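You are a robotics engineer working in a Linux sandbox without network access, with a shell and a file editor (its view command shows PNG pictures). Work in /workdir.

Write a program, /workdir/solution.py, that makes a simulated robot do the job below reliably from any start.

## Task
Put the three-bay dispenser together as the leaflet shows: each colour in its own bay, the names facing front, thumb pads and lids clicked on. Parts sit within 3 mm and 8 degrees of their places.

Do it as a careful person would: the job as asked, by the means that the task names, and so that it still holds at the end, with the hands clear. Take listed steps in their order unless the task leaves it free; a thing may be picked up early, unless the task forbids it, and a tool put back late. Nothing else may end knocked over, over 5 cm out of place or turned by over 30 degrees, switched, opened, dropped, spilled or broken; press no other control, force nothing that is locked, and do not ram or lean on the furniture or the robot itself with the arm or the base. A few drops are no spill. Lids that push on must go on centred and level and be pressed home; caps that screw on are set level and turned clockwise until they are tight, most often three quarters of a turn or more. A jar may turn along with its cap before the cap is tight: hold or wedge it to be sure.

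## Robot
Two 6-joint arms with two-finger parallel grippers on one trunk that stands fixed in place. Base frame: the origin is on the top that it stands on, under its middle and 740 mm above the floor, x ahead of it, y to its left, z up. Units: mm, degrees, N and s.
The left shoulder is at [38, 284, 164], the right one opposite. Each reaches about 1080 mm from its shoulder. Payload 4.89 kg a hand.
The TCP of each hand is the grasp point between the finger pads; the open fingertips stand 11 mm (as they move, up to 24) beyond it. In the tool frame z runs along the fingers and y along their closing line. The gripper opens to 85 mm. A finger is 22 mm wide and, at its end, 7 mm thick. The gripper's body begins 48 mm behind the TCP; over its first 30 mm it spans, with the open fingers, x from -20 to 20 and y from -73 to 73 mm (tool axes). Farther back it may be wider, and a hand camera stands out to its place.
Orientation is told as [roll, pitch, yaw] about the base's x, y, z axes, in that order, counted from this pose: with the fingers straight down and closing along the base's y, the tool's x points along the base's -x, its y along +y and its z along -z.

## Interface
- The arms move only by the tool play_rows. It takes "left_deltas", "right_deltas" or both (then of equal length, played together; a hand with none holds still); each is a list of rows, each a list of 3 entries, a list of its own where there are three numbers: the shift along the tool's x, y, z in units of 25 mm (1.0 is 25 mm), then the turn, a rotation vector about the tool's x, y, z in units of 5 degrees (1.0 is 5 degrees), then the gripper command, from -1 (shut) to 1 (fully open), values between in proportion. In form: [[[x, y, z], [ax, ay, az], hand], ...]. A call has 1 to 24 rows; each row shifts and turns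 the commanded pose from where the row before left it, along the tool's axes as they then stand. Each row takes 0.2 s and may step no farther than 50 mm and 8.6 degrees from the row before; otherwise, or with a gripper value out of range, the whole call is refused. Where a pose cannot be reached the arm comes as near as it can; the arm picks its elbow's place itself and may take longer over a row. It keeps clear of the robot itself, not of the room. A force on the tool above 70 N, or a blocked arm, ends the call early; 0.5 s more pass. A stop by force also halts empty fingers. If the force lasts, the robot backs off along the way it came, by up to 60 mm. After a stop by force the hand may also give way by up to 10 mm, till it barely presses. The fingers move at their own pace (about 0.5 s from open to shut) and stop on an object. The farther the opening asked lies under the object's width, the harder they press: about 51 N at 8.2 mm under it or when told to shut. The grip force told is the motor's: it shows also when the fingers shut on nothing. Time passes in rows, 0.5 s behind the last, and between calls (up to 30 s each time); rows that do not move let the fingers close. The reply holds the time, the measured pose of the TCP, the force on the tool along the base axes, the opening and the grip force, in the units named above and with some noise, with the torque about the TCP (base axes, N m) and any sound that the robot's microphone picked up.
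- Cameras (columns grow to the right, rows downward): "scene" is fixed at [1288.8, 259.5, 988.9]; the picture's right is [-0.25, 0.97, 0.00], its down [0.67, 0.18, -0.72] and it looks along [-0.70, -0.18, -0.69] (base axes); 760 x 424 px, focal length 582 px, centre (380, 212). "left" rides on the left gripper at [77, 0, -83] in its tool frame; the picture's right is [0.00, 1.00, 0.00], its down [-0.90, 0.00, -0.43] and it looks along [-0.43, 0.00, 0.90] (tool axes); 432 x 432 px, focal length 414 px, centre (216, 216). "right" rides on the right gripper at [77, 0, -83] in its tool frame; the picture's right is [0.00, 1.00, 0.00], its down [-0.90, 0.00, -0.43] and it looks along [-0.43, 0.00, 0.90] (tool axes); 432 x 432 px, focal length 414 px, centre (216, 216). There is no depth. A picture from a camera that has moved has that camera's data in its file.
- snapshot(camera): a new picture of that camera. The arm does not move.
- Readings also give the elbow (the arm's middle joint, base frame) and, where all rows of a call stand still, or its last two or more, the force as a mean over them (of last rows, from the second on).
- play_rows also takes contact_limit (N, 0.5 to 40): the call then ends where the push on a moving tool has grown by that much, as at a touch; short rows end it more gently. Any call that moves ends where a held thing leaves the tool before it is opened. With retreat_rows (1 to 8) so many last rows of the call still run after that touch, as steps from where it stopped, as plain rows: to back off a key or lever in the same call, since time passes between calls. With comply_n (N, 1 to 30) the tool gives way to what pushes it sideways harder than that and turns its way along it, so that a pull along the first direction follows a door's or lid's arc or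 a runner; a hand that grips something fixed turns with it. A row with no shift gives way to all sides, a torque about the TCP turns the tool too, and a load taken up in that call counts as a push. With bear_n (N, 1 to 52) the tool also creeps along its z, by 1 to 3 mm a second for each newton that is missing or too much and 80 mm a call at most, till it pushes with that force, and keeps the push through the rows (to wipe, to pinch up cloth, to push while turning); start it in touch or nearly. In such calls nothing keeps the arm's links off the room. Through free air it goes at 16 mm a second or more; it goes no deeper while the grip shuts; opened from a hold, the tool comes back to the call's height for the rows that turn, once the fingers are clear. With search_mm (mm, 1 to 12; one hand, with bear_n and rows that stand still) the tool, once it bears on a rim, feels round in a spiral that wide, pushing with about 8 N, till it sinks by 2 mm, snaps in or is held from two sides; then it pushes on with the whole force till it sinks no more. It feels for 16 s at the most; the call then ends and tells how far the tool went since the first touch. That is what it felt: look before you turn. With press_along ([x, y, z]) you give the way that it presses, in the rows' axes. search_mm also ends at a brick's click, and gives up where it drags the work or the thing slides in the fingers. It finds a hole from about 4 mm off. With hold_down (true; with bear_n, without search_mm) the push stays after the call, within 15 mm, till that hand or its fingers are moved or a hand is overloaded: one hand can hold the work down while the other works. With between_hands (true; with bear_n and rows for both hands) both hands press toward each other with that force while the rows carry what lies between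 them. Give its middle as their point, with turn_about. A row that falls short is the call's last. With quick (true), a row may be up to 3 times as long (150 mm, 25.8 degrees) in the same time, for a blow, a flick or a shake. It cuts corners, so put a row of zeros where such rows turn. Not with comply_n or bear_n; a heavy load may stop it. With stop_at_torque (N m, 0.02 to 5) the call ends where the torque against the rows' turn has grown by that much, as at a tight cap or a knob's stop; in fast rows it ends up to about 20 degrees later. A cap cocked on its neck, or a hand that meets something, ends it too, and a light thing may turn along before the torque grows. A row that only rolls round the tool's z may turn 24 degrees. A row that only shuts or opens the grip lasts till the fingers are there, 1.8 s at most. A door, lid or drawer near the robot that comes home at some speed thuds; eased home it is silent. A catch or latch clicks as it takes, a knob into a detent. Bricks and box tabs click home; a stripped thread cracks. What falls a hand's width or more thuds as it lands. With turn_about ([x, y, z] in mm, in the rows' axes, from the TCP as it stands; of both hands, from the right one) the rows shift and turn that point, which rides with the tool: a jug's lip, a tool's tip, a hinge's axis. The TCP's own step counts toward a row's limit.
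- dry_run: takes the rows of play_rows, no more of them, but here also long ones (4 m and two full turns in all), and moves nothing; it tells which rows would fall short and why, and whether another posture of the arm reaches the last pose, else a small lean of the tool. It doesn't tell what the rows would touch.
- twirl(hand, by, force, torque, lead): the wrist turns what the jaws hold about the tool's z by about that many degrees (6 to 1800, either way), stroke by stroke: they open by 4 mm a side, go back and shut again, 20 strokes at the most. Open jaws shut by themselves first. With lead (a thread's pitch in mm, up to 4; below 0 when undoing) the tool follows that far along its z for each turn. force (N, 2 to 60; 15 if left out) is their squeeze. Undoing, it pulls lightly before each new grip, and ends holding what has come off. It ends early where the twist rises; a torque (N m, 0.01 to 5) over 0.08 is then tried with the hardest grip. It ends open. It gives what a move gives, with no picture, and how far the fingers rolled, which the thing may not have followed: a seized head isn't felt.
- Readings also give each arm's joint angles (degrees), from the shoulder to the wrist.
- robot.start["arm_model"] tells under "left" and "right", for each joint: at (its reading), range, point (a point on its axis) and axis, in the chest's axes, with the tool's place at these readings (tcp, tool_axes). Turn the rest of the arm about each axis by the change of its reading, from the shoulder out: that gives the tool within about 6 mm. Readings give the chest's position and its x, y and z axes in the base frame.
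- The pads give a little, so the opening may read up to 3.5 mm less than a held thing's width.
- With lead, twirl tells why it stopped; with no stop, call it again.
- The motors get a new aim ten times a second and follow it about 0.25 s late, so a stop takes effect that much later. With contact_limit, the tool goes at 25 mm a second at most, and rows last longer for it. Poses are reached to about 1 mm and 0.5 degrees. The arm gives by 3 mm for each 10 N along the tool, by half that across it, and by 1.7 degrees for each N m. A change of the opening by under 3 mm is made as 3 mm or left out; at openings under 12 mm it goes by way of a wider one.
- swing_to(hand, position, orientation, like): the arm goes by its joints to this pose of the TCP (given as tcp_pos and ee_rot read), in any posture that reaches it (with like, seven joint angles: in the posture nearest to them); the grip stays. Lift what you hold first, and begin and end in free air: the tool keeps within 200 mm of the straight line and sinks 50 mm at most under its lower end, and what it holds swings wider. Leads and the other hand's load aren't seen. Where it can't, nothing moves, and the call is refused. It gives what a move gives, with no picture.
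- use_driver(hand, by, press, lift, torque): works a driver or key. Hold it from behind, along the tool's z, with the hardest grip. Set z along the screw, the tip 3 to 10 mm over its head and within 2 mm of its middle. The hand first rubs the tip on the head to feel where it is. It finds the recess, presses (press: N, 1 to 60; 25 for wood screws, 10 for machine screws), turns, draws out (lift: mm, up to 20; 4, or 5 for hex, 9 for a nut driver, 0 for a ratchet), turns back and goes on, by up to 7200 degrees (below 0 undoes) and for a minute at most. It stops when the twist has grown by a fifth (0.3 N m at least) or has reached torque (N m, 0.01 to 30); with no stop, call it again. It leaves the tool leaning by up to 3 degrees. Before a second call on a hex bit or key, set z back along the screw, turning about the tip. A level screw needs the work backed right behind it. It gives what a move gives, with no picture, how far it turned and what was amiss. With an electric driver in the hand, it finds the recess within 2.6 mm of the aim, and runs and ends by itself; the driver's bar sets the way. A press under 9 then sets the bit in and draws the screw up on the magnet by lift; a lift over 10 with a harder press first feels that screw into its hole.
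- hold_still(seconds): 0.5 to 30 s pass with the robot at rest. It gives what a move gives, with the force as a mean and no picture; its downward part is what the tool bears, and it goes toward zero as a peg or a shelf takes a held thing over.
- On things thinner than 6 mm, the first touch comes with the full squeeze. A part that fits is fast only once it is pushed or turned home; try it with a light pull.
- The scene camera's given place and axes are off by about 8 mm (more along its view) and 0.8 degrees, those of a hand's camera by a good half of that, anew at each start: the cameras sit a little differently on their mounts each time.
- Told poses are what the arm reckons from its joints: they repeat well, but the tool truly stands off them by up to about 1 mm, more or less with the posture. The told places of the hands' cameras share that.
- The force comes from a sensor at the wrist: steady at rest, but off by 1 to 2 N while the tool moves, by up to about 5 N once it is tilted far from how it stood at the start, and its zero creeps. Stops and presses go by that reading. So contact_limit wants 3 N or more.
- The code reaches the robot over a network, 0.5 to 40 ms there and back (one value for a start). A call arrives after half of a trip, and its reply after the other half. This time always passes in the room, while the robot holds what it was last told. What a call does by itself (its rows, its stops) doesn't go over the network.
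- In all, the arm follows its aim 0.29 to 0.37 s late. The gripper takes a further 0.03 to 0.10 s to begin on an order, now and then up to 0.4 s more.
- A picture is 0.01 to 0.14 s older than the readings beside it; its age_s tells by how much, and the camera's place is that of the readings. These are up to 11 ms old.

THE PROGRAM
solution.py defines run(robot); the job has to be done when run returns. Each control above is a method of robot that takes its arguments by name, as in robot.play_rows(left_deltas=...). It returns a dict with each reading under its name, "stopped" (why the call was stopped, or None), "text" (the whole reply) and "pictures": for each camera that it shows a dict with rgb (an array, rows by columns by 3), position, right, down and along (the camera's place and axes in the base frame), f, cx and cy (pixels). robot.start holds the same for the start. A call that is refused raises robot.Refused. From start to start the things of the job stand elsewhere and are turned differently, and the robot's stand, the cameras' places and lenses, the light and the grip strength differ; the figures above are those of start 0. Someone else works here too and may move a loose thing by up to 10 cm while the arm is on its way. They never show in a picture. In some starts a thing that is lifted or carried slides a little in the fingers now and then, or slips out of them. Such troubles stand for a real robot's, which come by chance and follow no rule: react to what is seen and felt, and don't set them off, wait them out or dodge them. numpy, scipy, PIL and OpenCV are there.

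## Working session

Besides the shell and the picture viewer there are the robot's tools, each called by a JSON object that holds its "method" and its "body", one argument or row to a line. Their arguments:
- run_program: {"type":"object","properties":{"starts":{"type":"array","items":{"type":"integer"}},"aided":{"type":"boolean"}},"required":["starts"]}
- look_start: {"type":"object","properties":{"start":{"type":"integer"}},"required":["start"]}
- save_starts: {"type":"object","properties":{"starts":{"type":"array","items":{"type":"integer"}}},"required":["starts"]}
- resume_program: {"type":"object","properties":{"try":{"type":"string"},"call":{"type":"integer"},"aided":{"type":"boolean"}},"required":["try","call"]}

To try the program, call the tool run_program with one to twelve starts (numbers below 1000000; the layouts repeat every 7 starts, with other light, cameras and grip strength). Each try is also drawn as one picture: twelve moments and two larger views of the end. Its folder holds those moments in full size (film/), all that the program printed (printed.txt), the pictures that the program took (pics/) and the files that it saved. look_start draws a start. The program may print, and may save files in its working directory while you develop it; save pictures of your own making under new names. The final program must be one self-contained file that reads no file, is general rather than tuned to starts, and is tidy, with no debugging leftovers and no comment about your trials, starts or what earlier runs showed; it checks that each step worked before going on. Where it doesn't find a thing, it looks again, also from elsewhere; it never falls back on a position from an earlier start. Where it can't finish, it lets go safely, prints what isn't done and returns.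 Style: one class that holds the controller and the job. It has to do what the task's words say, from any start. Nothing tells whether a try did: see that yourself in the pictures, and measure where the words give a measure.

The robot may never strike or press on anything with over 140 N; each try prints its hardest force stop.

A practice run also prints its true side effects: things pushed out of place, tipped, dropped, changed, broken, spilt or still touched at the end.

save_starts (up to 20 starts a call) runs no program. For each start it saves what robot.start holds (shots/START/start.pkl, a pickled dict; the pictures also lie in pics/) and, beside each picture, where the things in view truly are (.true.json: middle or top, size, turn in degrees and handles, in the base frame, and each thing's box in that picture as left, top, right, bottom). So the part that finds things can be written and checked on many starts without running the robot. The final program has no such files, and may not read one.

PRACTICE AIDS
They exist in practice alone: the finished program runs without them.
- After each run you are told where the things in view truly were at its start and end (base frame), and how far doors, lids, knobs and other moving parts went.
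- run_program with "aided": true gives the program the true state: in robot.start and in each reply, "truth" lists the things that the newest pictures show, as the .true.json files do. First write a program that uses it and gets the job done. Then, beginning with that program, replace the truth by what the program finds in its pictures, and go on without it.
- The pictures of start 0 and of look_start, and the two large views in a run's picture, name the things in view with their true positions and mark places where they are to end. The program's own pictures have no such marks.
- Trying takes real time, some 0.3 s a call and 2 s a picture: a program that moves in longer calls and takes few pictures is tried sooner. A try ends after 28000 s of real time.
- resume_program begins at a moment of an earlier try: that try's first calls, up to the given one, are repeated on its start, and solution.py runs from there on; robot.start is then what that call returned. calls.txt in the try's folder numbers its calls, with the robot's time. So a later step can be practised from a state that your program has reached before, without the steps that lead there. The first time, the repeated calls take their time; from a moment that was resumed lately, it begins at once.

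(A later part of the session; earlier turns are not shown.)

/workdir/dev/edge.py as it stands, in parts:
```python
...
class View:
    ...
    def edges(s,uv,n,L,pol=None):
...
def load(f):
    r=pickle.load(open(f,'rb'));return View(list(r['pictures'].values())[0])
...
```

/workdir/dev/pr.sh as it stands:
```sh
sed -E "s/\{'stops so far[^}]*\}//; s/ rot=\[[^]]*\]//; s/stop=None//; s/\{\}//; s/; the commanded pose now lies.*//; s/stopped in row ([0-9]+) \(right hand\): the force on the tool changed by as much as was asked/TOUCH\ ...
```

```bash
cd /workdir && sec(){ bash dev/pr.sh runs/010_start$1/log.txt | awk "/===== $2/{f=1;next} /=====/{f=0} f" | grep -E "^(touch|press|relax|open|grasp|above \[|\{)" | sed -E "s/ w=.*g=([0-9.]+)/ g=\1/; s/cmd=\[[^,]*,[^,]*, /cz=[/" | cut -c1-170; }; echo 0 pink; sec 0 pink; echo 10 pink;  sec 10 pink | tail -12; echo 10 teal; sec 10 teal | tail -9; for s in 0 1 2 4 5 6 7 8 9 10 11 12; do echo -n "$s: "; grep -B1 "'heard': 'snap'" runs/010_start$s/log.txt | grep -A0 -v heard | grep -oE "F=\[[^]]*\]" | tr -d ' ' | sed -E 's/F=\[([^,]*),([^,]*),([^]]*)\]/\3/' | tr '\n' ' '; echo; done
```

```text
0 pink
grasp [-0.2  0.5 18.9]
above [ 0.4  0.1 19.9] -40.0 0
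touch          t=87.9 p=[356.2, -2.4, 112.3] cz=[101.3] F=[0.0, -0.3, -0.6] T=[0.0, -0.02, -0.01] g=50.7 stop=TOUCH4
press          t=88.7 p=[355.9, -2.4, 109.7] cz=[109.3] F=[2.6, -3.1, 1.2] T=[-0.06, -0.07, 0.0] g=51.0  
press          t=89.5 p=[356.4, -2.2, 106.8] cz=[106.3] F=[1.9, -3.4, 0.9] T=[-0.08, 0.04, 0.02] g=51.1  
press          t=90.4 p=[355.8, -2.4, 105.2] cz=[103.3] F=[2.3, -3.8, 5.0] T=[-0.09, 0.02, 0.01] g=51.3  
press          t=91.2 p=[356.2, -2.3, 105.0] cz=[100.3] F=[0.1, -5.4, 12.9] T=[-0.08, 0.15, 0.02] g=50.4  
press          t=92.0 p=[356.1, -2.3, 104.8] cz=[97.3] F=[-0.4, -6.6, 20.5] T=[-0.1, 0.13, 0.02] g=50.7  
press          t=92.8 p=[356.1, -2.3, 104.8] cz=[94.3] F=[-1.6, -7.4, 25.6] T=[-0.14, 0.13, 0.02] g=50.9  
press          t=93.6 p=[356.2, -2.1, 102.1] cz=[91.3] F=[-1.3, -6.9, 27.3] T=[-0.2, 0.17, 0.01] g=51.0  
press          t=94.5 p=[356.2, -1.8, 99.6] cz=[88.3] F=[-2.7, -7.9, 30.1] T=[-0.18, 0.17, 0.05] g=51.0  
press          t=95.3 p=[356.2, -1.7, 99.5] cz=[85.3] F=[-3.0, -8.5, 35.3] T=[-0.27, 0.18, 0.03] g=51.1  
press          t=96.1 p=[356.3, -1.7, 99.4] cz=[82.3] F=[-4.2, -9.7, 42.8] T=[-0.34, 0.27, 0.02] g=50.3  
press          t=96.9 p=[356.3, -1.7, 99.3] cz=[79.3] F=[-5.5, -11.4, 50.2] T=[-0.36, 0.36, 0.03] g=50.6  
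relax          t=97.7 p=[355.5, -2.1, 99.8] cz=[99.3] F=[2.5, -1.8, 1.4] T=[-0.1, 0.0, 0.02] g=50.1  
open           t=98.8 p=[355.4, -1.1, 98.9] cz=[99.3] F=[0.3, 0.3, -0.1] T=[-0.03, 0.03, 0.0] g=0.1  
{'name': 'pink thumb pad', 'centre': [356.0, -2.0, 86.0], 'size': [30.0, 30.0, 17.0], 'yaw': -47.0, 'tilt': 0, 'foot_top_z': [77.0, 94.0]}
10 pink
press          t=97.0 p=[399.7, 48.9, 112.8] cz=[101.6] F=[-4.3, -7.5, 26.1] T=[-0.23, 0.18, -0.02] g=39.7  
press          t=97.8 p=[399.2, 48.9, 110.9] cz=[98.6] F=[-5.6, -8.0, 28.5] T=[-0.26, 0.27, -0.03] g=39.3  
press          t=98.7 p=[399.3, 48.8, 107.7] cz=[95.6] F=[-8.7, -10.3, 29.3] T=[-0.36, 0.25, -0.02] g=39.7  
press          t=99.5 p=[398.8, 49.0, 104.9] cz=[92.6] F=[-8.8, -10.4, 29.0] T=[-0.33, 0.22, -0.03] g=39.6  
press          t=100.3 p=[399.2, 49.1, 102.0] cz=[89.6] F=[-8.2, -10.3, 28.6] T=[-0.26, 0.24, -0.02] g=38.5  
press          t=101.1 p=[398.9, 49.0, 99.9] cz=[86.6] F=[-8.7, -11.2, 32.8] T=[-0.28, 0.29, 0.0] g=38.2  
press          t=102.0 p=[398.9, 49.0, 99.9] cz=[83.6] F=[-9.8, -12.3, 39.6] T=[-0.32, 0.35, 0.0] g=38.3  
press          t=102.8 p=[398.9, 49.0, 99.9] cz=[80.6] F=[-11.1, -13.7, 46.5] T=[-0.36, 0.41, 0.0] g=38.6  
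press          t=103.6 p=[398.9, 49.0, 99.8] cz=[77.6] F=[-12.6, -15.1, 53.7] T=[-0.38, 0.45, -0.01] g=38.6  
relax          t=104.4 p=[399.0, 49.0, 100.0] cz=[99.8] F=[-1.9, -4.7, 1.7] T=[-0.05, 0.08, -0.01] g=38.1  
open           t=105.9 p=[398.9, 49.0, 99.9] cz=[99.8] F=[0.3, -0.3, -0.2] T=[0.05, 0.04, 0.0] g=0.1  
{'name': 'pink thumb pad', 'centre': [400.0, 46.0, 86.0], 'size': [30.0, 30.0, 17.0], 'yaw': -34.0, 'tilt': 0, 'foot_top_z': [77.0, 94.0]}
10 teal
press          t=157.4 p=[449.0, 97.3, 105.0] cz=[92.4] F=[-3.1, -7.0, 29.3] T=[-0.07, 0.2, 0.02] g=39.0  
press          t=158.2 p=[448.8, 97.5, 101.7] cz=[89.4] F=[-3.3, -6.7, 29.4] T=[-0.08, 0.19, 0.0] g=39.5  
press          t=159.0 p=[448.8, 97.5, 101.5] cz=[86.4] F=[-3.9, -7.7, 34.6] T=[-0.21, 0.22, -0.01] g=40.0  
press          t=159.8 p=[448.8, 97.5, 101.5] cz=[83.4] F=[-5.4, -8.9, 41.4] T=[-0.27, 0.28, -0.02] g=40.1  
press          t=160.7 p=[448.8, 97.6, 101.4] cz=[80.4] F=[-6.7, -9.8, 48.2] T=[-0.35, 0.34, -0.04] g=39.4  
press          t=161.5 p=[449.2, 97.8, 101.4] cz=[77.4] F=[-7.9, -10.5, 54.5] T=[-0.53, 0.36, 0.05] g=40.2  {'heard': 'snap'}
relax          t=162.3 p=[449.2, 97.8, 101.5] cz=[101.4] F=[4.7, -1.5, 0.8] T=[-0.22, 0.05, 0.1] g=39.6  
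open           t=163.7 p=[449.0, 97.6, 101.3] cz=[101.4] F=[-0.3, -0.1, 0.2] T=[0.01, -0.01, -0.01] g=0.1  
{'name': 'teal thumb pad', 'centre': [447.0, 99.0, 85.0], 'size': [30.0, 30.0, 17.0], 'yaw': -41.0, 'tilt': 0, 'foot_top_z': [76.0, 93.0]}
0: 38.5 15.1 19.1 17.2 17.4 
1: 41.9 18.5 16.1 19.7 8.1 14.7 
2: 22.3 27.1 24.4 6.4 10.1 17.3 
4: 15.1 30.6 28.8 12.2 16.5 18.0 
5: 15.0 11.3 35.5 17.9 19.0 14.6 
6: 14.4 20.3 7.3 17.7 7.5 
7: 17.7 12.9 16.9 7.5 
8: 16.9 18.5 22.7 15.4 
9: 30.6 18.9 12.1 
10: 48.2 15.8 19.5 14.2 
11: 17.5 34.4 31.8 12.0 11.3 16.8 
12: 9.4 21.7 5.3 15.1 15.8 
```

```bash
cd /workdir && cat > dev/m3.py <<'EOF'
import pickle,sys,numpy as np,cv2
ims=[]
for a in sys.argv[3:]:
    d,t=a.split(':'); D=pickle.load(open(f'/workdir/runs/{d}/data.pkl','rb'))
    im=np.asarray([o for o in D if o[0]==t][0][1]['rgb']); im=im[:,(im.shape[1]-432)//2:][:,:432]
    im=cv2.copyMakeBorder(im,0,432-im.shape[0],0,0,0); sc=float(sys.argv[2]); ims.append(cv2.resize(im,None,fx=sc,fy=sc,interpolation=cv2.INTER_AREA))
cols=int(sys.argv[1])
while len(ims)%cols: ims.append(ims[0]*0)
cv2.imwrite('/tmp/m.png',np.vstack([np.hstack(ims[i:i+cols]) for i in range(0,len(ims),cols)])[...,::-1])
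EOF
python3 dev/m3.py 4 0.9 010_start9:rinse_scene 010_start9:gel_pre 010_start6:teal_scene 010_start8:lid0_scene 010_start0:pink_above 010_start0:pink_done 010_start2:pump1_above 010_start7:teal_above; grep -E "at part|shut" runs/010_start8/log.txt | sed -n 19,20p | cut -c1-200; python3 -c "
import pickle
D=pickle.load(open('runs/010_start9/data.pkl','rb'))
for o in D:
    if o[0]=='rinse_scene': print([t for t in o[-1] if 'rinse' in t['name']])"
```

```text
at part        t=213.0 p=[541.7, 94.7, 50.4] rot=[-0.6, -10.6, 44.8] cmd=[541.1, 96.1, 42.8] F=[-3.2, -4.5, 14.1] T=[-0.12, -0.35, -0.07] w=30.4 g=1.6 stop=None {}
shut           t=214.0 p=[542.8, 94.9, 50.8] rot=[-0.4, -10.9, 44.9] cmd=[541.1, 96.1, 42.8] F=[0.6, -3.4, 13.4] T=[0.0, -0.15, -0.11] w=0.0 g=36.1 stop=None {}
[{'name': 'rinse chamber', 'centre': [411.0, 230.0, 31.0], 'size': [58.0, 50.0, 100.0], 'yaw': 39.0, 'tilt': 97, 'foot_top_z': [0.0, 63.0]}]
```

View /tmp/m.png

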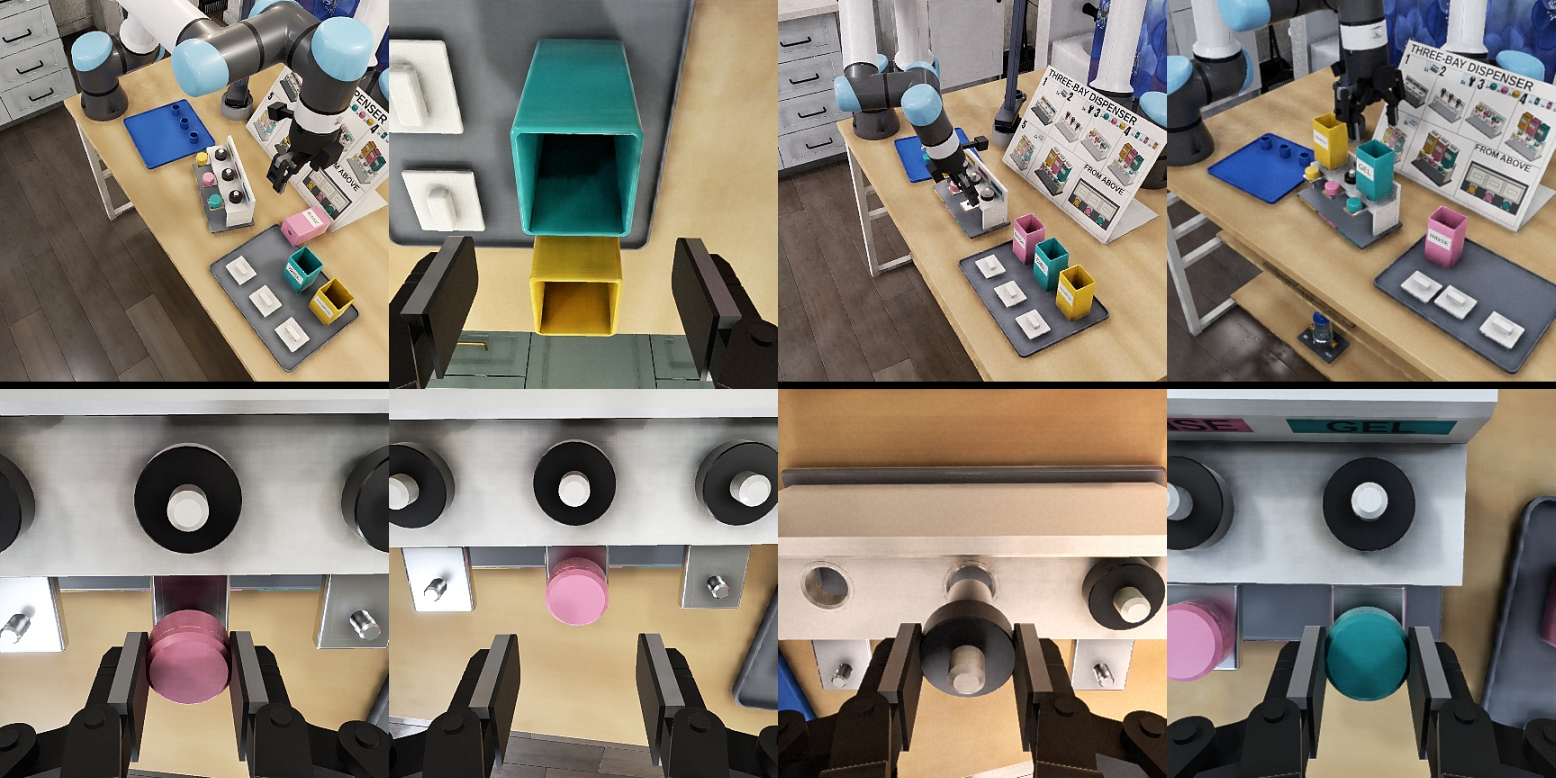

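```bash
cd /workdir && cat dev/a3.py | head -40; python3 - <<'EOF'
import pickle,numpy as np,cv2
T,out=pickle.load(open('runs/009_start1/data.pkl','rb'))
ims=[np.asarray(o[1]['rgb']) for o in out if o[0].startswith('frame')]
T,out=pickle.load(open('runs/009_start2/data.pkl','rb'))
ims+=[np.asarray(o[1]['rgb']) for o in out if o[0] in('frame0','pump','chamber')]
ims=[cv2.resize(i,None,fx=1.4,fy=1.4,interpolation=cv2.INTER_CUBIC)[::-1,::-1] for i in ims]
cv2.imwrite('/tmp/m.png',np.vstack([np.hstack(ims[:3]),np.hstack(ims[3:])])[...,::-1])
EOF
```

```text
import sys;sys.path.insert(0,'/workdir/dev')
from edge import *
D='/workdir/runs/005_start0/'
V=[load(D+f'fr{k}.pkl') for k in range(9)]
par=dict(cx=0,cy=0,cz=0,ra=0,rb=0,rc=0,df=0,k1=0,x=324,y=20,yaw=55,W=104,zs=84,yf=-15.5,yh=12.5,sp=68,rh=10,rc2=12,zw=117,yb=48,yw=41,zl=78,yl=-52,wl=15,ys=-37,zst=87,rs=3.2,ch=2,lw=27,l0=90,l1=106.5,ft=8,bw=109,bf=-52,bz=11)
def model(p,v):
    g=type('o',(),p);a=np.radians(g.yaw);e=v.pos-[p0['x'],p0['y'],0];e=np.array([e[0]*np.cos(a)+e[1]*np.sin(a),-e[0]*np.sin(a)+e[1]*np.cos(a),e[2]])
    e=e.round(-1)
    m=[]
    front=e[1]<-25
    if e[1]>-25: m+=[line([-g.W,g.yf,g.zs],[g.W,g.yf,g.zs],30)]
    for s in (-1,1):
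        if s*e[0]<95:
            m+=[line([s*g.W,g.yf,g.zs],[s*g.W,20,g.zs],8),line([s*g.W,g.yw,g.zw],[s*g.W,g.yb,g.zw],2)]
            if front: m+=[line([s*g.W,g.yw,g.zs],[s*g.W,g.yw,g.zw],6)]
    if e[1]<45: m+=[line([-g.W,g.yb,g.zw],[g.W,g.yb,g.zw],30)]
    for k in (-1,0,1):
        x=k*g.sp
        m+=[circle([x,g.yh,g.zs-g.ch],g.rh,24)]
        if e[1]>-55: m+=[line([x-g.wl,g.yl,g.zl],[x+g.wl,g.yl,g.zl],6)]
        for s in (-1,1):
            if s*(e[0]-k*68)<15: m+=[line([x+s*g.wl,g.yl,g.zl],[x+s*g.wl,-22,g.zl],6)]
        if front:
            m+=[line([x-g.lw,g.yw,g.l0],[x+g.lw,g.yw,g.l0],8),line([x-g.lw,g.yw,g.l1],[x+g.lw,g.yw,g.l1],8),line([x-g.lw,g.yw,g.l0],[x-g.lw,g.yw,g.l1],4),line([x+g.lw,g.yw,g.l0],[x+g.lw,g.yw,g.l1],4)]
        m+=[circle([x,g.ys,g.zst],g.rs,10)]
    return [(place(P,(g.x,g.y,g.yaw)),place(T,(0,0,g.yaw))) for P,T in m]
p0=dict(par)
free='W zs yf yh sp rh zw yb yw zl yl wl ys zst rs lw l0 l1'.split()
cal='cx cy cz ra rb rc'.split()
_m=model
def model(p,v):
    return _m(p,v)
par,out=solve(V,model,par,cal+['yaw']+free+['x'],Ls=(8,6,4,3,2,2),prior={})
par,out=solve(V,model,par,cal+['yaw']+free+['x','df','k1'],Ls=(2,2),prior={})
pickle.dump(par,open('/tmp/par.pkl','wb'))
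draw(V,out,'/tmp/a.png',3,1.4)
```

View /tmp/m.png

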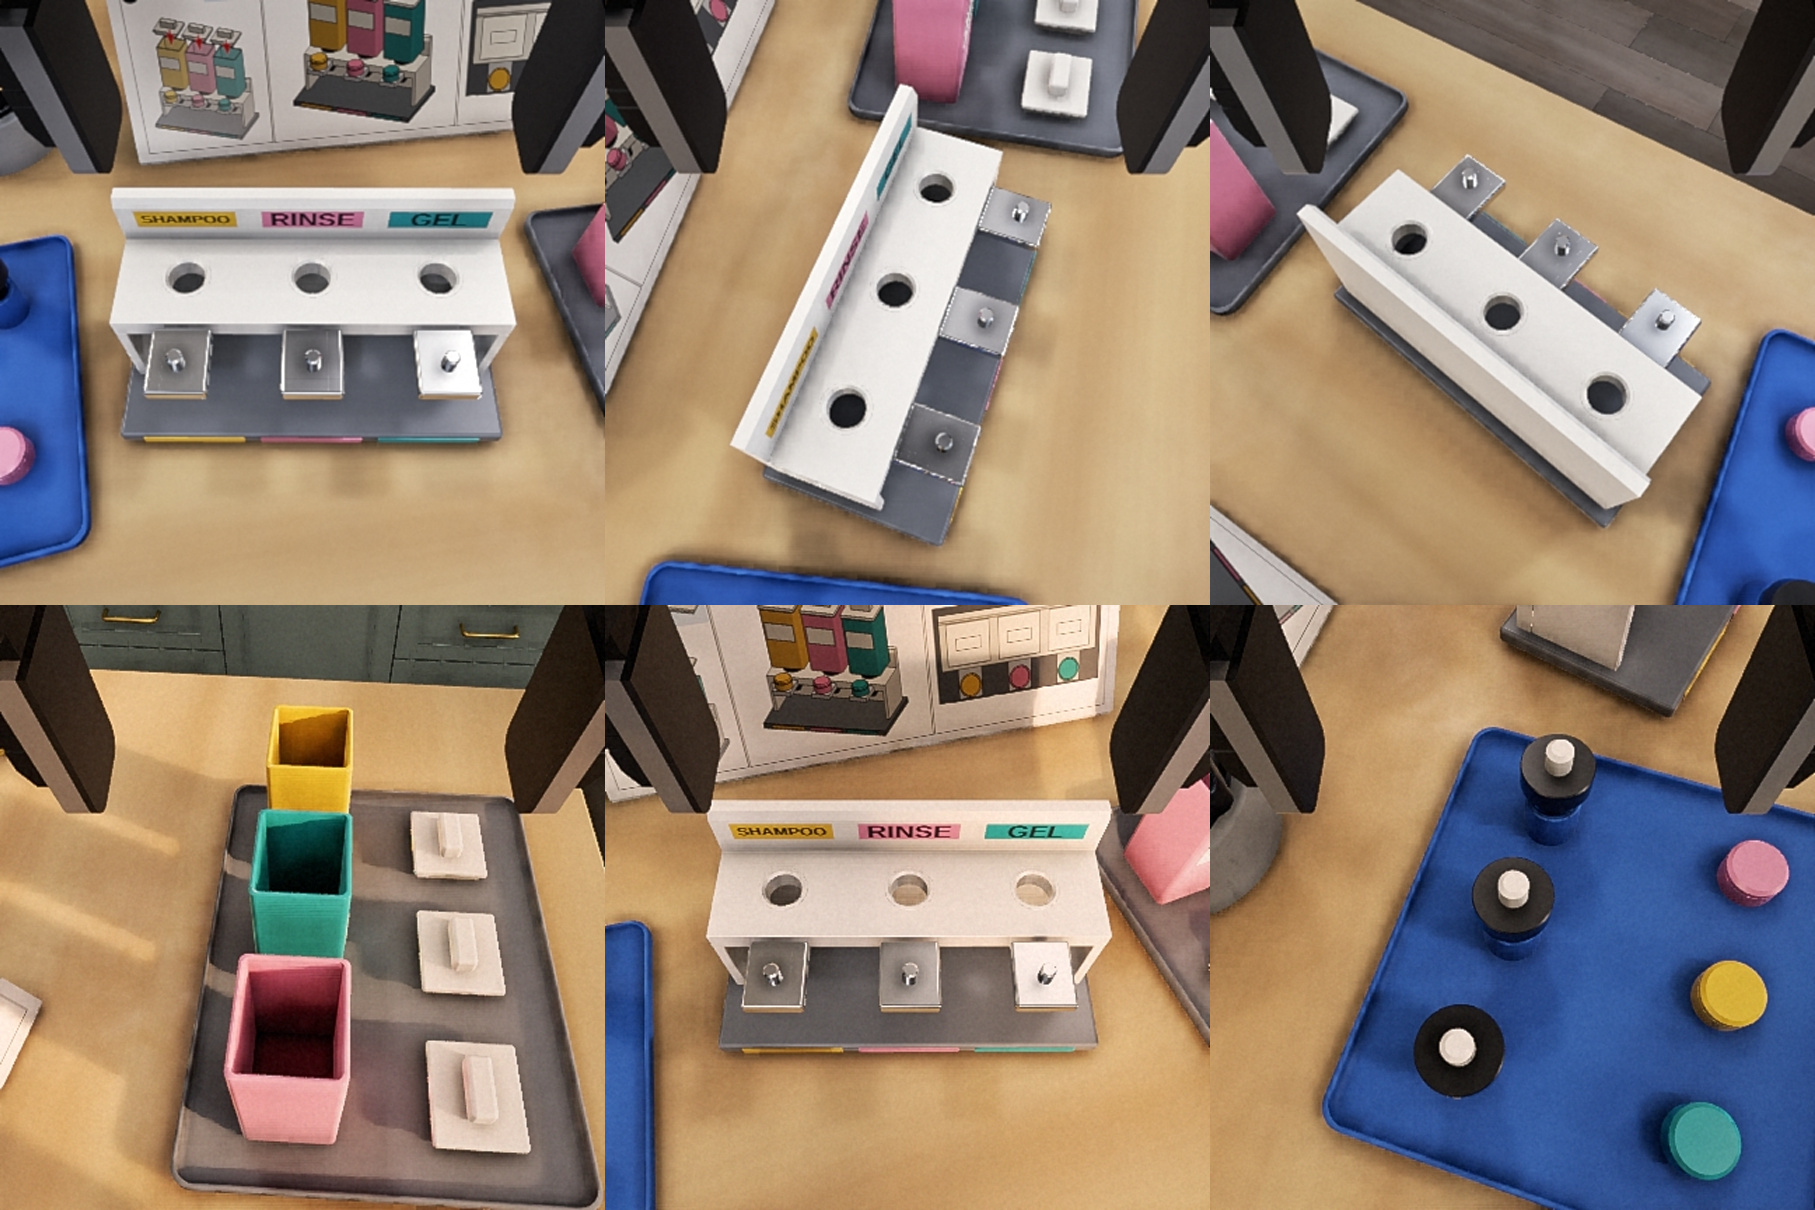

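```bash
mkdir -p /workdir/src && cd /workdir && cat > src/a_geometry.py <<'EOF'
"""Puts the three-bay dispenser together with the right arm and its hand camera.

Things are modelled as groups of convex solids. The same models serve to find
things in pictures, to measure their poses and to keep the hand clear of them.
Poses are 4 x 4 matrices in the base frame; units are mm, degrees and N.
"""
from itertools import product
from types import SimpleNamespace as Record

import cv2
import numpy as np
from scipy.spatial.transform import Rotation

UP = np.array([0.0, 0.0, 1.0])
FINGERS_DOWN = np.diag([-1.0, 1.0, -1.0, 1.0])
COLOURS = ("yellow", "pink", "teal")


def shift(x=0.0, y=0.0, z=0.0):
    pose = np.eye(4)
    pose[:3, 3] = x, y, z
    return pose


def turn(x=0.0, y=0.0, z=0.0):
    """The pose turned by a rotation vector."""
    pose = np.eye(4)
    pose[:3, :3] = cv2.Rodrigues(np.radians([x, y, z], dtype=float))[0]
    return pose


def inverse(pose):
    return np.linalg.inv(pose)


def carry(pose, points):
    return np.asarray(points) @ pose[:3, :3].T + pose[:3, 3]


def twist(pose):
    """Shift and rotation vector of a pose, as six numbers."""
    return np.r_[pose[:3, 3], Rotation.from_matrix(pose[:3, :3]).as_rotvec(degrees=True)]


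def unit(vectors):
    return vectors / (np.linalg.norm(vectors, axis=-1, keepdims=True) + 1e-12)


def lean(pose):
    """The angle between a pose's z axis and the vertical."""
    return np.degrees(np.arccos(np.clip(pose[2, 2], -1, 1)))


def ramp(values, low, high):
    return np.clip((values - low) / (high - low), 0, 1)


def disc(radius):
    angles = np.radians(np.arange(0, 360, 12))
    return radius * np.c_[np.cos(angles), np.sin(angles)]


def oblong(width, depth, corner=0.0):
    signs = np.array([[1, 1], [-1, 1], [-1, -1], [1, -1]])
    if not corner:
        return signs * [width / 2, depth / 2]
    angles = np.radians(90 * np.arange(4)[:, None] + [10, 45, 80])
    arcs = corner * np.stack([np.cos(angles), np.sin(angles)], -1)
    return (arcs + (signs * [width / 2 - corner, depth / 2 - corner])[:, None]).reshape(-1, 2)


def solid(colour, outline, heights, scales=1.0, at=(0, 0), pitch=3.5):
    """A convex solid lofted from an outline: its face planes and points along its edges.

    A colour of None marks a solid whose edges are of no use in pictures.
    """
    count, levels = len(outline), len(heights)
    scales = np.broadcast_to(scales, levels)
    rings = np.array([np.c_[outline * s + at, np.full(count, z)] for z, s in zip(heights, scales)])
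    ahead = np.roll(rings, -1, axis=1)
    sides = unit(np.cross(ahead[:-1] - rings[:-1], rings[1:] - rings[:-1])).reshape(-1, 3)
    normals = np.vstack([sides, -UP, UP])
    offsets = (rings.reshape(-1, 3) @ normals.T).max(0)
    faces = np.arange(len(sides)).reshape(-1, count)
    stacked = np.vstack([np.full(count, len(sides)), faces, np.full(count, len(sides) + 1)])
    starts = np.vstack([*rings, *rings[:-1]])
    spans = np.vstack([*(ahead - rings), *(rings[1:] - rings[:-1])])
    pairs = np.c_[np.r_[stacked[:-1].ravel(), faces.ravel()],
                  np.r_[stacked[1:].ravel(), np.roll(faces, 1, axis=1).ravel()]]
    shares = np.maximum(1, np.linalg.norm(spans, axis=1) // pitch).astype(int)
    edge = np.repeat(np.arange(len(spans)), shares)
    along = np.concatenate([(np.arange(n) + 0.5) / n for n in shares])
    middle = rings.mean((0, 1))
    return Record(colour=colour, normals=normals, offsets=offsets, corners=rings.reshape(-1, 3), middle=middle,
                  radius=np.linalg.norm(rings - middle, axis=2).max(), pairs=pairs[edge],
                  points=starts[edge] + spans[edge] * along[:, None], tangents=unit(spans[edge]))


def block(colour, xs, ys, zs, pitch=3.5):
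    return solid(colour, oblong(np.ptp(xs), np.ptp(ys)), zs, at=(np.mean(xs), np.mean(ys)), pitch=pitch)


def thing(kind, solids, pose=None, **more):
    corners = np.vstack([s.corners for s in solids])
    return Record(kind=kind, solids=solids, pose=pose, corners=corners,
                  middle=(corners.min(0) + corners.max(0)) / 2, **more)


# The frame's x runs along the bays and its front is -y. Parts stand on their own z = 0.
BAYS = (-70.0, 0.0, 70.0)
HOLE_Y, STUD_Y = 12.8, -38.6


def frame_solids(colours=(None, None, None)):
    solids = [block(None, (-115, 115), (-57.5, 57.5), (0, 8), 10),
              block("white", (-108, 108), (38.7, 49.1), (8, 112), 6),
              block("white", (-108, 108), (-17.1, 38.7), (74, 80), 6),
              block("white", (-108, -102), (-17.1, 38.7), (8, 74), 6),
              block("white", (102, 108), (-17.1, 38.7), (8, 74), 6)]
    for x, colour in zip(BAYS, colours):
        solids += [solid("black", disc(10.2), (78.5, 80.1), at=(x, HOLE_Y)),
                   block(colour, (x - 28, x + 28), (38.6, 39), (91, 105)),
                   block(None, (x - 16, x + 16), (-55, -17.1), (68, 76), 10),
                   solid(None, oblong(8, 8), (76, 86), at=(x, STUD_Y))]
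    return solids


def pump_solids():
    return [solid(None, disc(9.5), (0, 10, 42), (0.4, 1, 1)),
            solid("black", disc(17), (42, 54)),
            solid("white", disc(6), (54, 64.5, 66), (1, 1, 0.8))]


def pad_solids(colour):
    return [solid(colour, disc(15), (0, 15, 17), (1, 1, 0.88))]


def chamber_solids(colour):
    return [solid(colour, oblong(58, 50, 3), (0, 100)),
            block("white", (-25, 25), (-25.1, -24), (46, 72))]


def lid_solids():
    return [solid("white", oblong(52, 44, 2), (0, 8)),
            solid("white", oblong(58, 50, 2), (8, 11)),
            solid("white", oblong(32, 14, 3), (11, 25))]


def finger_reach(opening):
    """How far the fingertips stand beyond the TCP."""
    return np.interp(opening, (0, 30, 50, 70, 85), (24.3, 23.8, 21.4, 16.5, 11))


def hand_solids(opening):
    """The gripper with its camera and wrist, in the tool frame."""
    tip, half = finger_reach(opening), opening / 2
    solids = [block("black", (-38, 38), (-45, 45), (-150, -70), 9),
              block("black", (38, 98), (-25, 25), (-118, -98), 9),
              block("black", (62, 98), (-25, 25), (-98, -84), 9),
              block("black", (-55, -38), (-20, 20), (-121, -83), 9),
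              solid("black", oblong(90, 90, 40), (-260, -150), pitch=20)]
    for side in (-1, 1):
        solids += [block("black", (-11, 11), side * np.array([half, half + 8]), (tip - 38, tip)),
                   block("black", (-14, 14), side * np.array([half + 7, half + 20]), (tip - 48, tip - 22), 5),
                   block("black", (-20, 20), side * np.array([0, half + 31]), (-75, tip - 48), 6)]
    return solids


def first_hits(eye, rays, things):
    """For each ray from the eye: the solid that it meets first (or None) and how far off."""
    met, depth = np.full(len(rays), None), np.full(len(rays), np.inf)
    for item in things:
        origin, local = carry(inverse(item.pose), eye), rays @ item.pose[:3, :3]
        for body in item.solids:
            toward = body.middle - origin
            near = np.flatnonzero((local @ toward) ** 2 > toward @ toward - body.radius ** 2)
            if not len(near):
                continue
            slope = local[near] @ body.normals.T + 1e-12
            crossing = (body.offsets - body.normals @ origin) / slope
            enter = np.where(slope < 0, crossing, -np.inf).max(1)
            leave = np.where(slope > 0, crossing, np.inf).min(1)
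            hit = (enter < leave) & (enter > 0) & (enter < depth[near])
            met[near[hit]], depth[near[hit]] = body, enter[hit]
    return met, depth


def gap(points, things, enough=40.0):
    """The least distance from the points to the things, or `enough` if there is more."""
    for item in things:
        local = carry(inverse(item.pose), points)
        local = local[((local > item.corners.min(0) - enough) & (local < item.corners.max(0) + enough)).all(1)]
        for body in item.solids if len(local) else ():
            enough = min(enough, (local @ body.normals.T - body.offsets).max(1).min())
    return enough
EOF
cat > dev/data.py <<'EOF'
import sys,pickle,glob,numpy as np,cv2
exec(open('/workdir/src/a_geometry.py').read())
COL={'shampoo':'yellow','rinse':'pink','gel':'teal'}
def true_thing(t):
    n=t['name']
    if n=='dispenser frame': s=frame_solids(COLOURS);k='frame'
    elif n=='dispenser pump': s=pump_solids();k='pump'
    elif 'thumb' in n: s=pad_solids(n.split()[0]);k='pad'
    elif n=='chamber lid': s=lid_solids();k='lid'
    elif n.endswith('chamber'): s=chamber_solids(COL[n.split()[0]]);k='chamber'
    else: return None
    th=thing(k,s,name=n,tilt=t['tilt']); z=t['centre'][2]-th.middle[2]
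    if abs(z-4)<.7: z=4
    th.pose=shift(*t['centre'][:2],z)@turn(z=t['yaw']); return th
def survey(s): return pickle.load(open(f'/workdir/runs/009_start{s}/data.pkl','rb'))
EOF
cat > dev/c1.py <<'EOF'
exec(open('/workdir/dev/data.py').read())
import collections
acc=collections.defaultdict(list)
for s in range(12):
    T,out=survey(s); things=[x for x in (true_thing(t) for v in T.values() for t in v) if x]
    for tag,p,pos,rot in out:
        R=np.c_[p['right'],p['down'],p['along']];u,v=np.meshgrid(np.arange(0,432,2),np.arange(0,432,2))
        rays=unit(np.c_[(u.ravel()-216)/p['f'],(v.ravel()-216)/p['f'],np.ones(u.size)])@R.T
        met,d=first_hits(np.array(p['position']),rays,things)
        lab=np.array([m.colour if m else 'none' for m in met],object).reshape(u.shape)
        lab[(v>270)&(abs(u-216)>115)]='x'
        rgb=cv2.GaussianBlur(np.asarray(p['rgb']),(0,0),1)[::2,::2]
        for c in ('yellow','pink','teal','white','black'):
            m=cv2.erode((lab==c).astype(np.uint8),np.ones((9,9)))>0
            if m.sum(): acc[c].append(rgb[m])
        if tag.startswith('frame'):
            G=np.array(p['position'])+rays*(-p['position'][2]/rays[:,2:]); f=[t for t in things if t.kind=='frame'][0]
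            L=carry(inverse(f.pose),G); m=((abs(L[:,0])<70)&(L[:,1]<-70)&(L[:,1]>-100)).reshape(u.shape)&(lab=='none')
            acc['wood'].append(rgb[m])
        if tag=='over0':
            h=cv2.cvtColor(rgb,cv2.COLOR_RGB2HSV); m=cv2.erode(((h[...,0]>100)&(h[...,0]<125)&(h[...,1]>110)).astype(np.uint8),np.ones((7,7)))>0; acc['blue'].append(rgb[m])
for c,v in acc.items():
    x=np.vstack(v).astype(np.float32)[None]/255; h=cv2.cvtColor(x,cv2.COLOR_RGB2HSV)[0]
    H=h[:,0].copy()
    if c in('pink',): H=(H+180)%360+180
    q=[.5,3,10,50,90,97,99.5]
    print(c,len(h),'H',np.percentile(H,q).round(),'S',np.percentile(h[:,1],q).round(2),'V',np.percentile(h[:,2],q).round(2))
EOF
python3 dev/c1.py
```

```text
pink 52768 H [318. 328. 332. 344. 355. 362. 365.] S [0.16 0.24 0.32 0.47 0.83 0.87 0.92] V [0.04 0.07 0.13 0.6  0.87 0.99 1.  ]
teal 31769 H [159. 164. 175. 185. 192. 197. 215.] S [0.33 0.48 0.56 0.72 0.94 1.   1.  ] V [0.02 0.02 0.07 0.29 0.65 0.78 0.96]
white 189697 H [  0.   0.  15.  39. 315. 340. 348.] S [0.   0.   0.01 0.04 0.13 0.17 0.25] V [0.47 0.59 0.69 0.87 0.98 1.   1.  ]
blue 50491 H [215. 216. 218. 220. 222. 222. 223.] S [0.65 0.66 0.68 0.72 0.77 0.79 0.81] V [0.43 0.51 0.57 0.67 0.77 0.89 0.92]
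yellow 21983 H [21. 27. 35. 44. 50. 53. 60.] S [0.52 0.62 0.7  0.86 0.96 0.98 1.  ] V [0.09 0.15 0.25 0.55 0.86 0.96 1.  ]
black 2300 H [  0.   0.  10. 223. 300. 340. 350.] S [0.   0.01 0.03 0.1  0.31 0.81 0.89] V [0.06 0.08 0.09 0.17 0.36 0.5  0.63]
wood 42687 H [30. 31. 32. 36. 41. 43. 45.] S [0.07 0.26 0.29 0.36 0.44 0.47 0.49] V [0.6  0.64 0.69 0.77 0.88 0.95 0.98]
```

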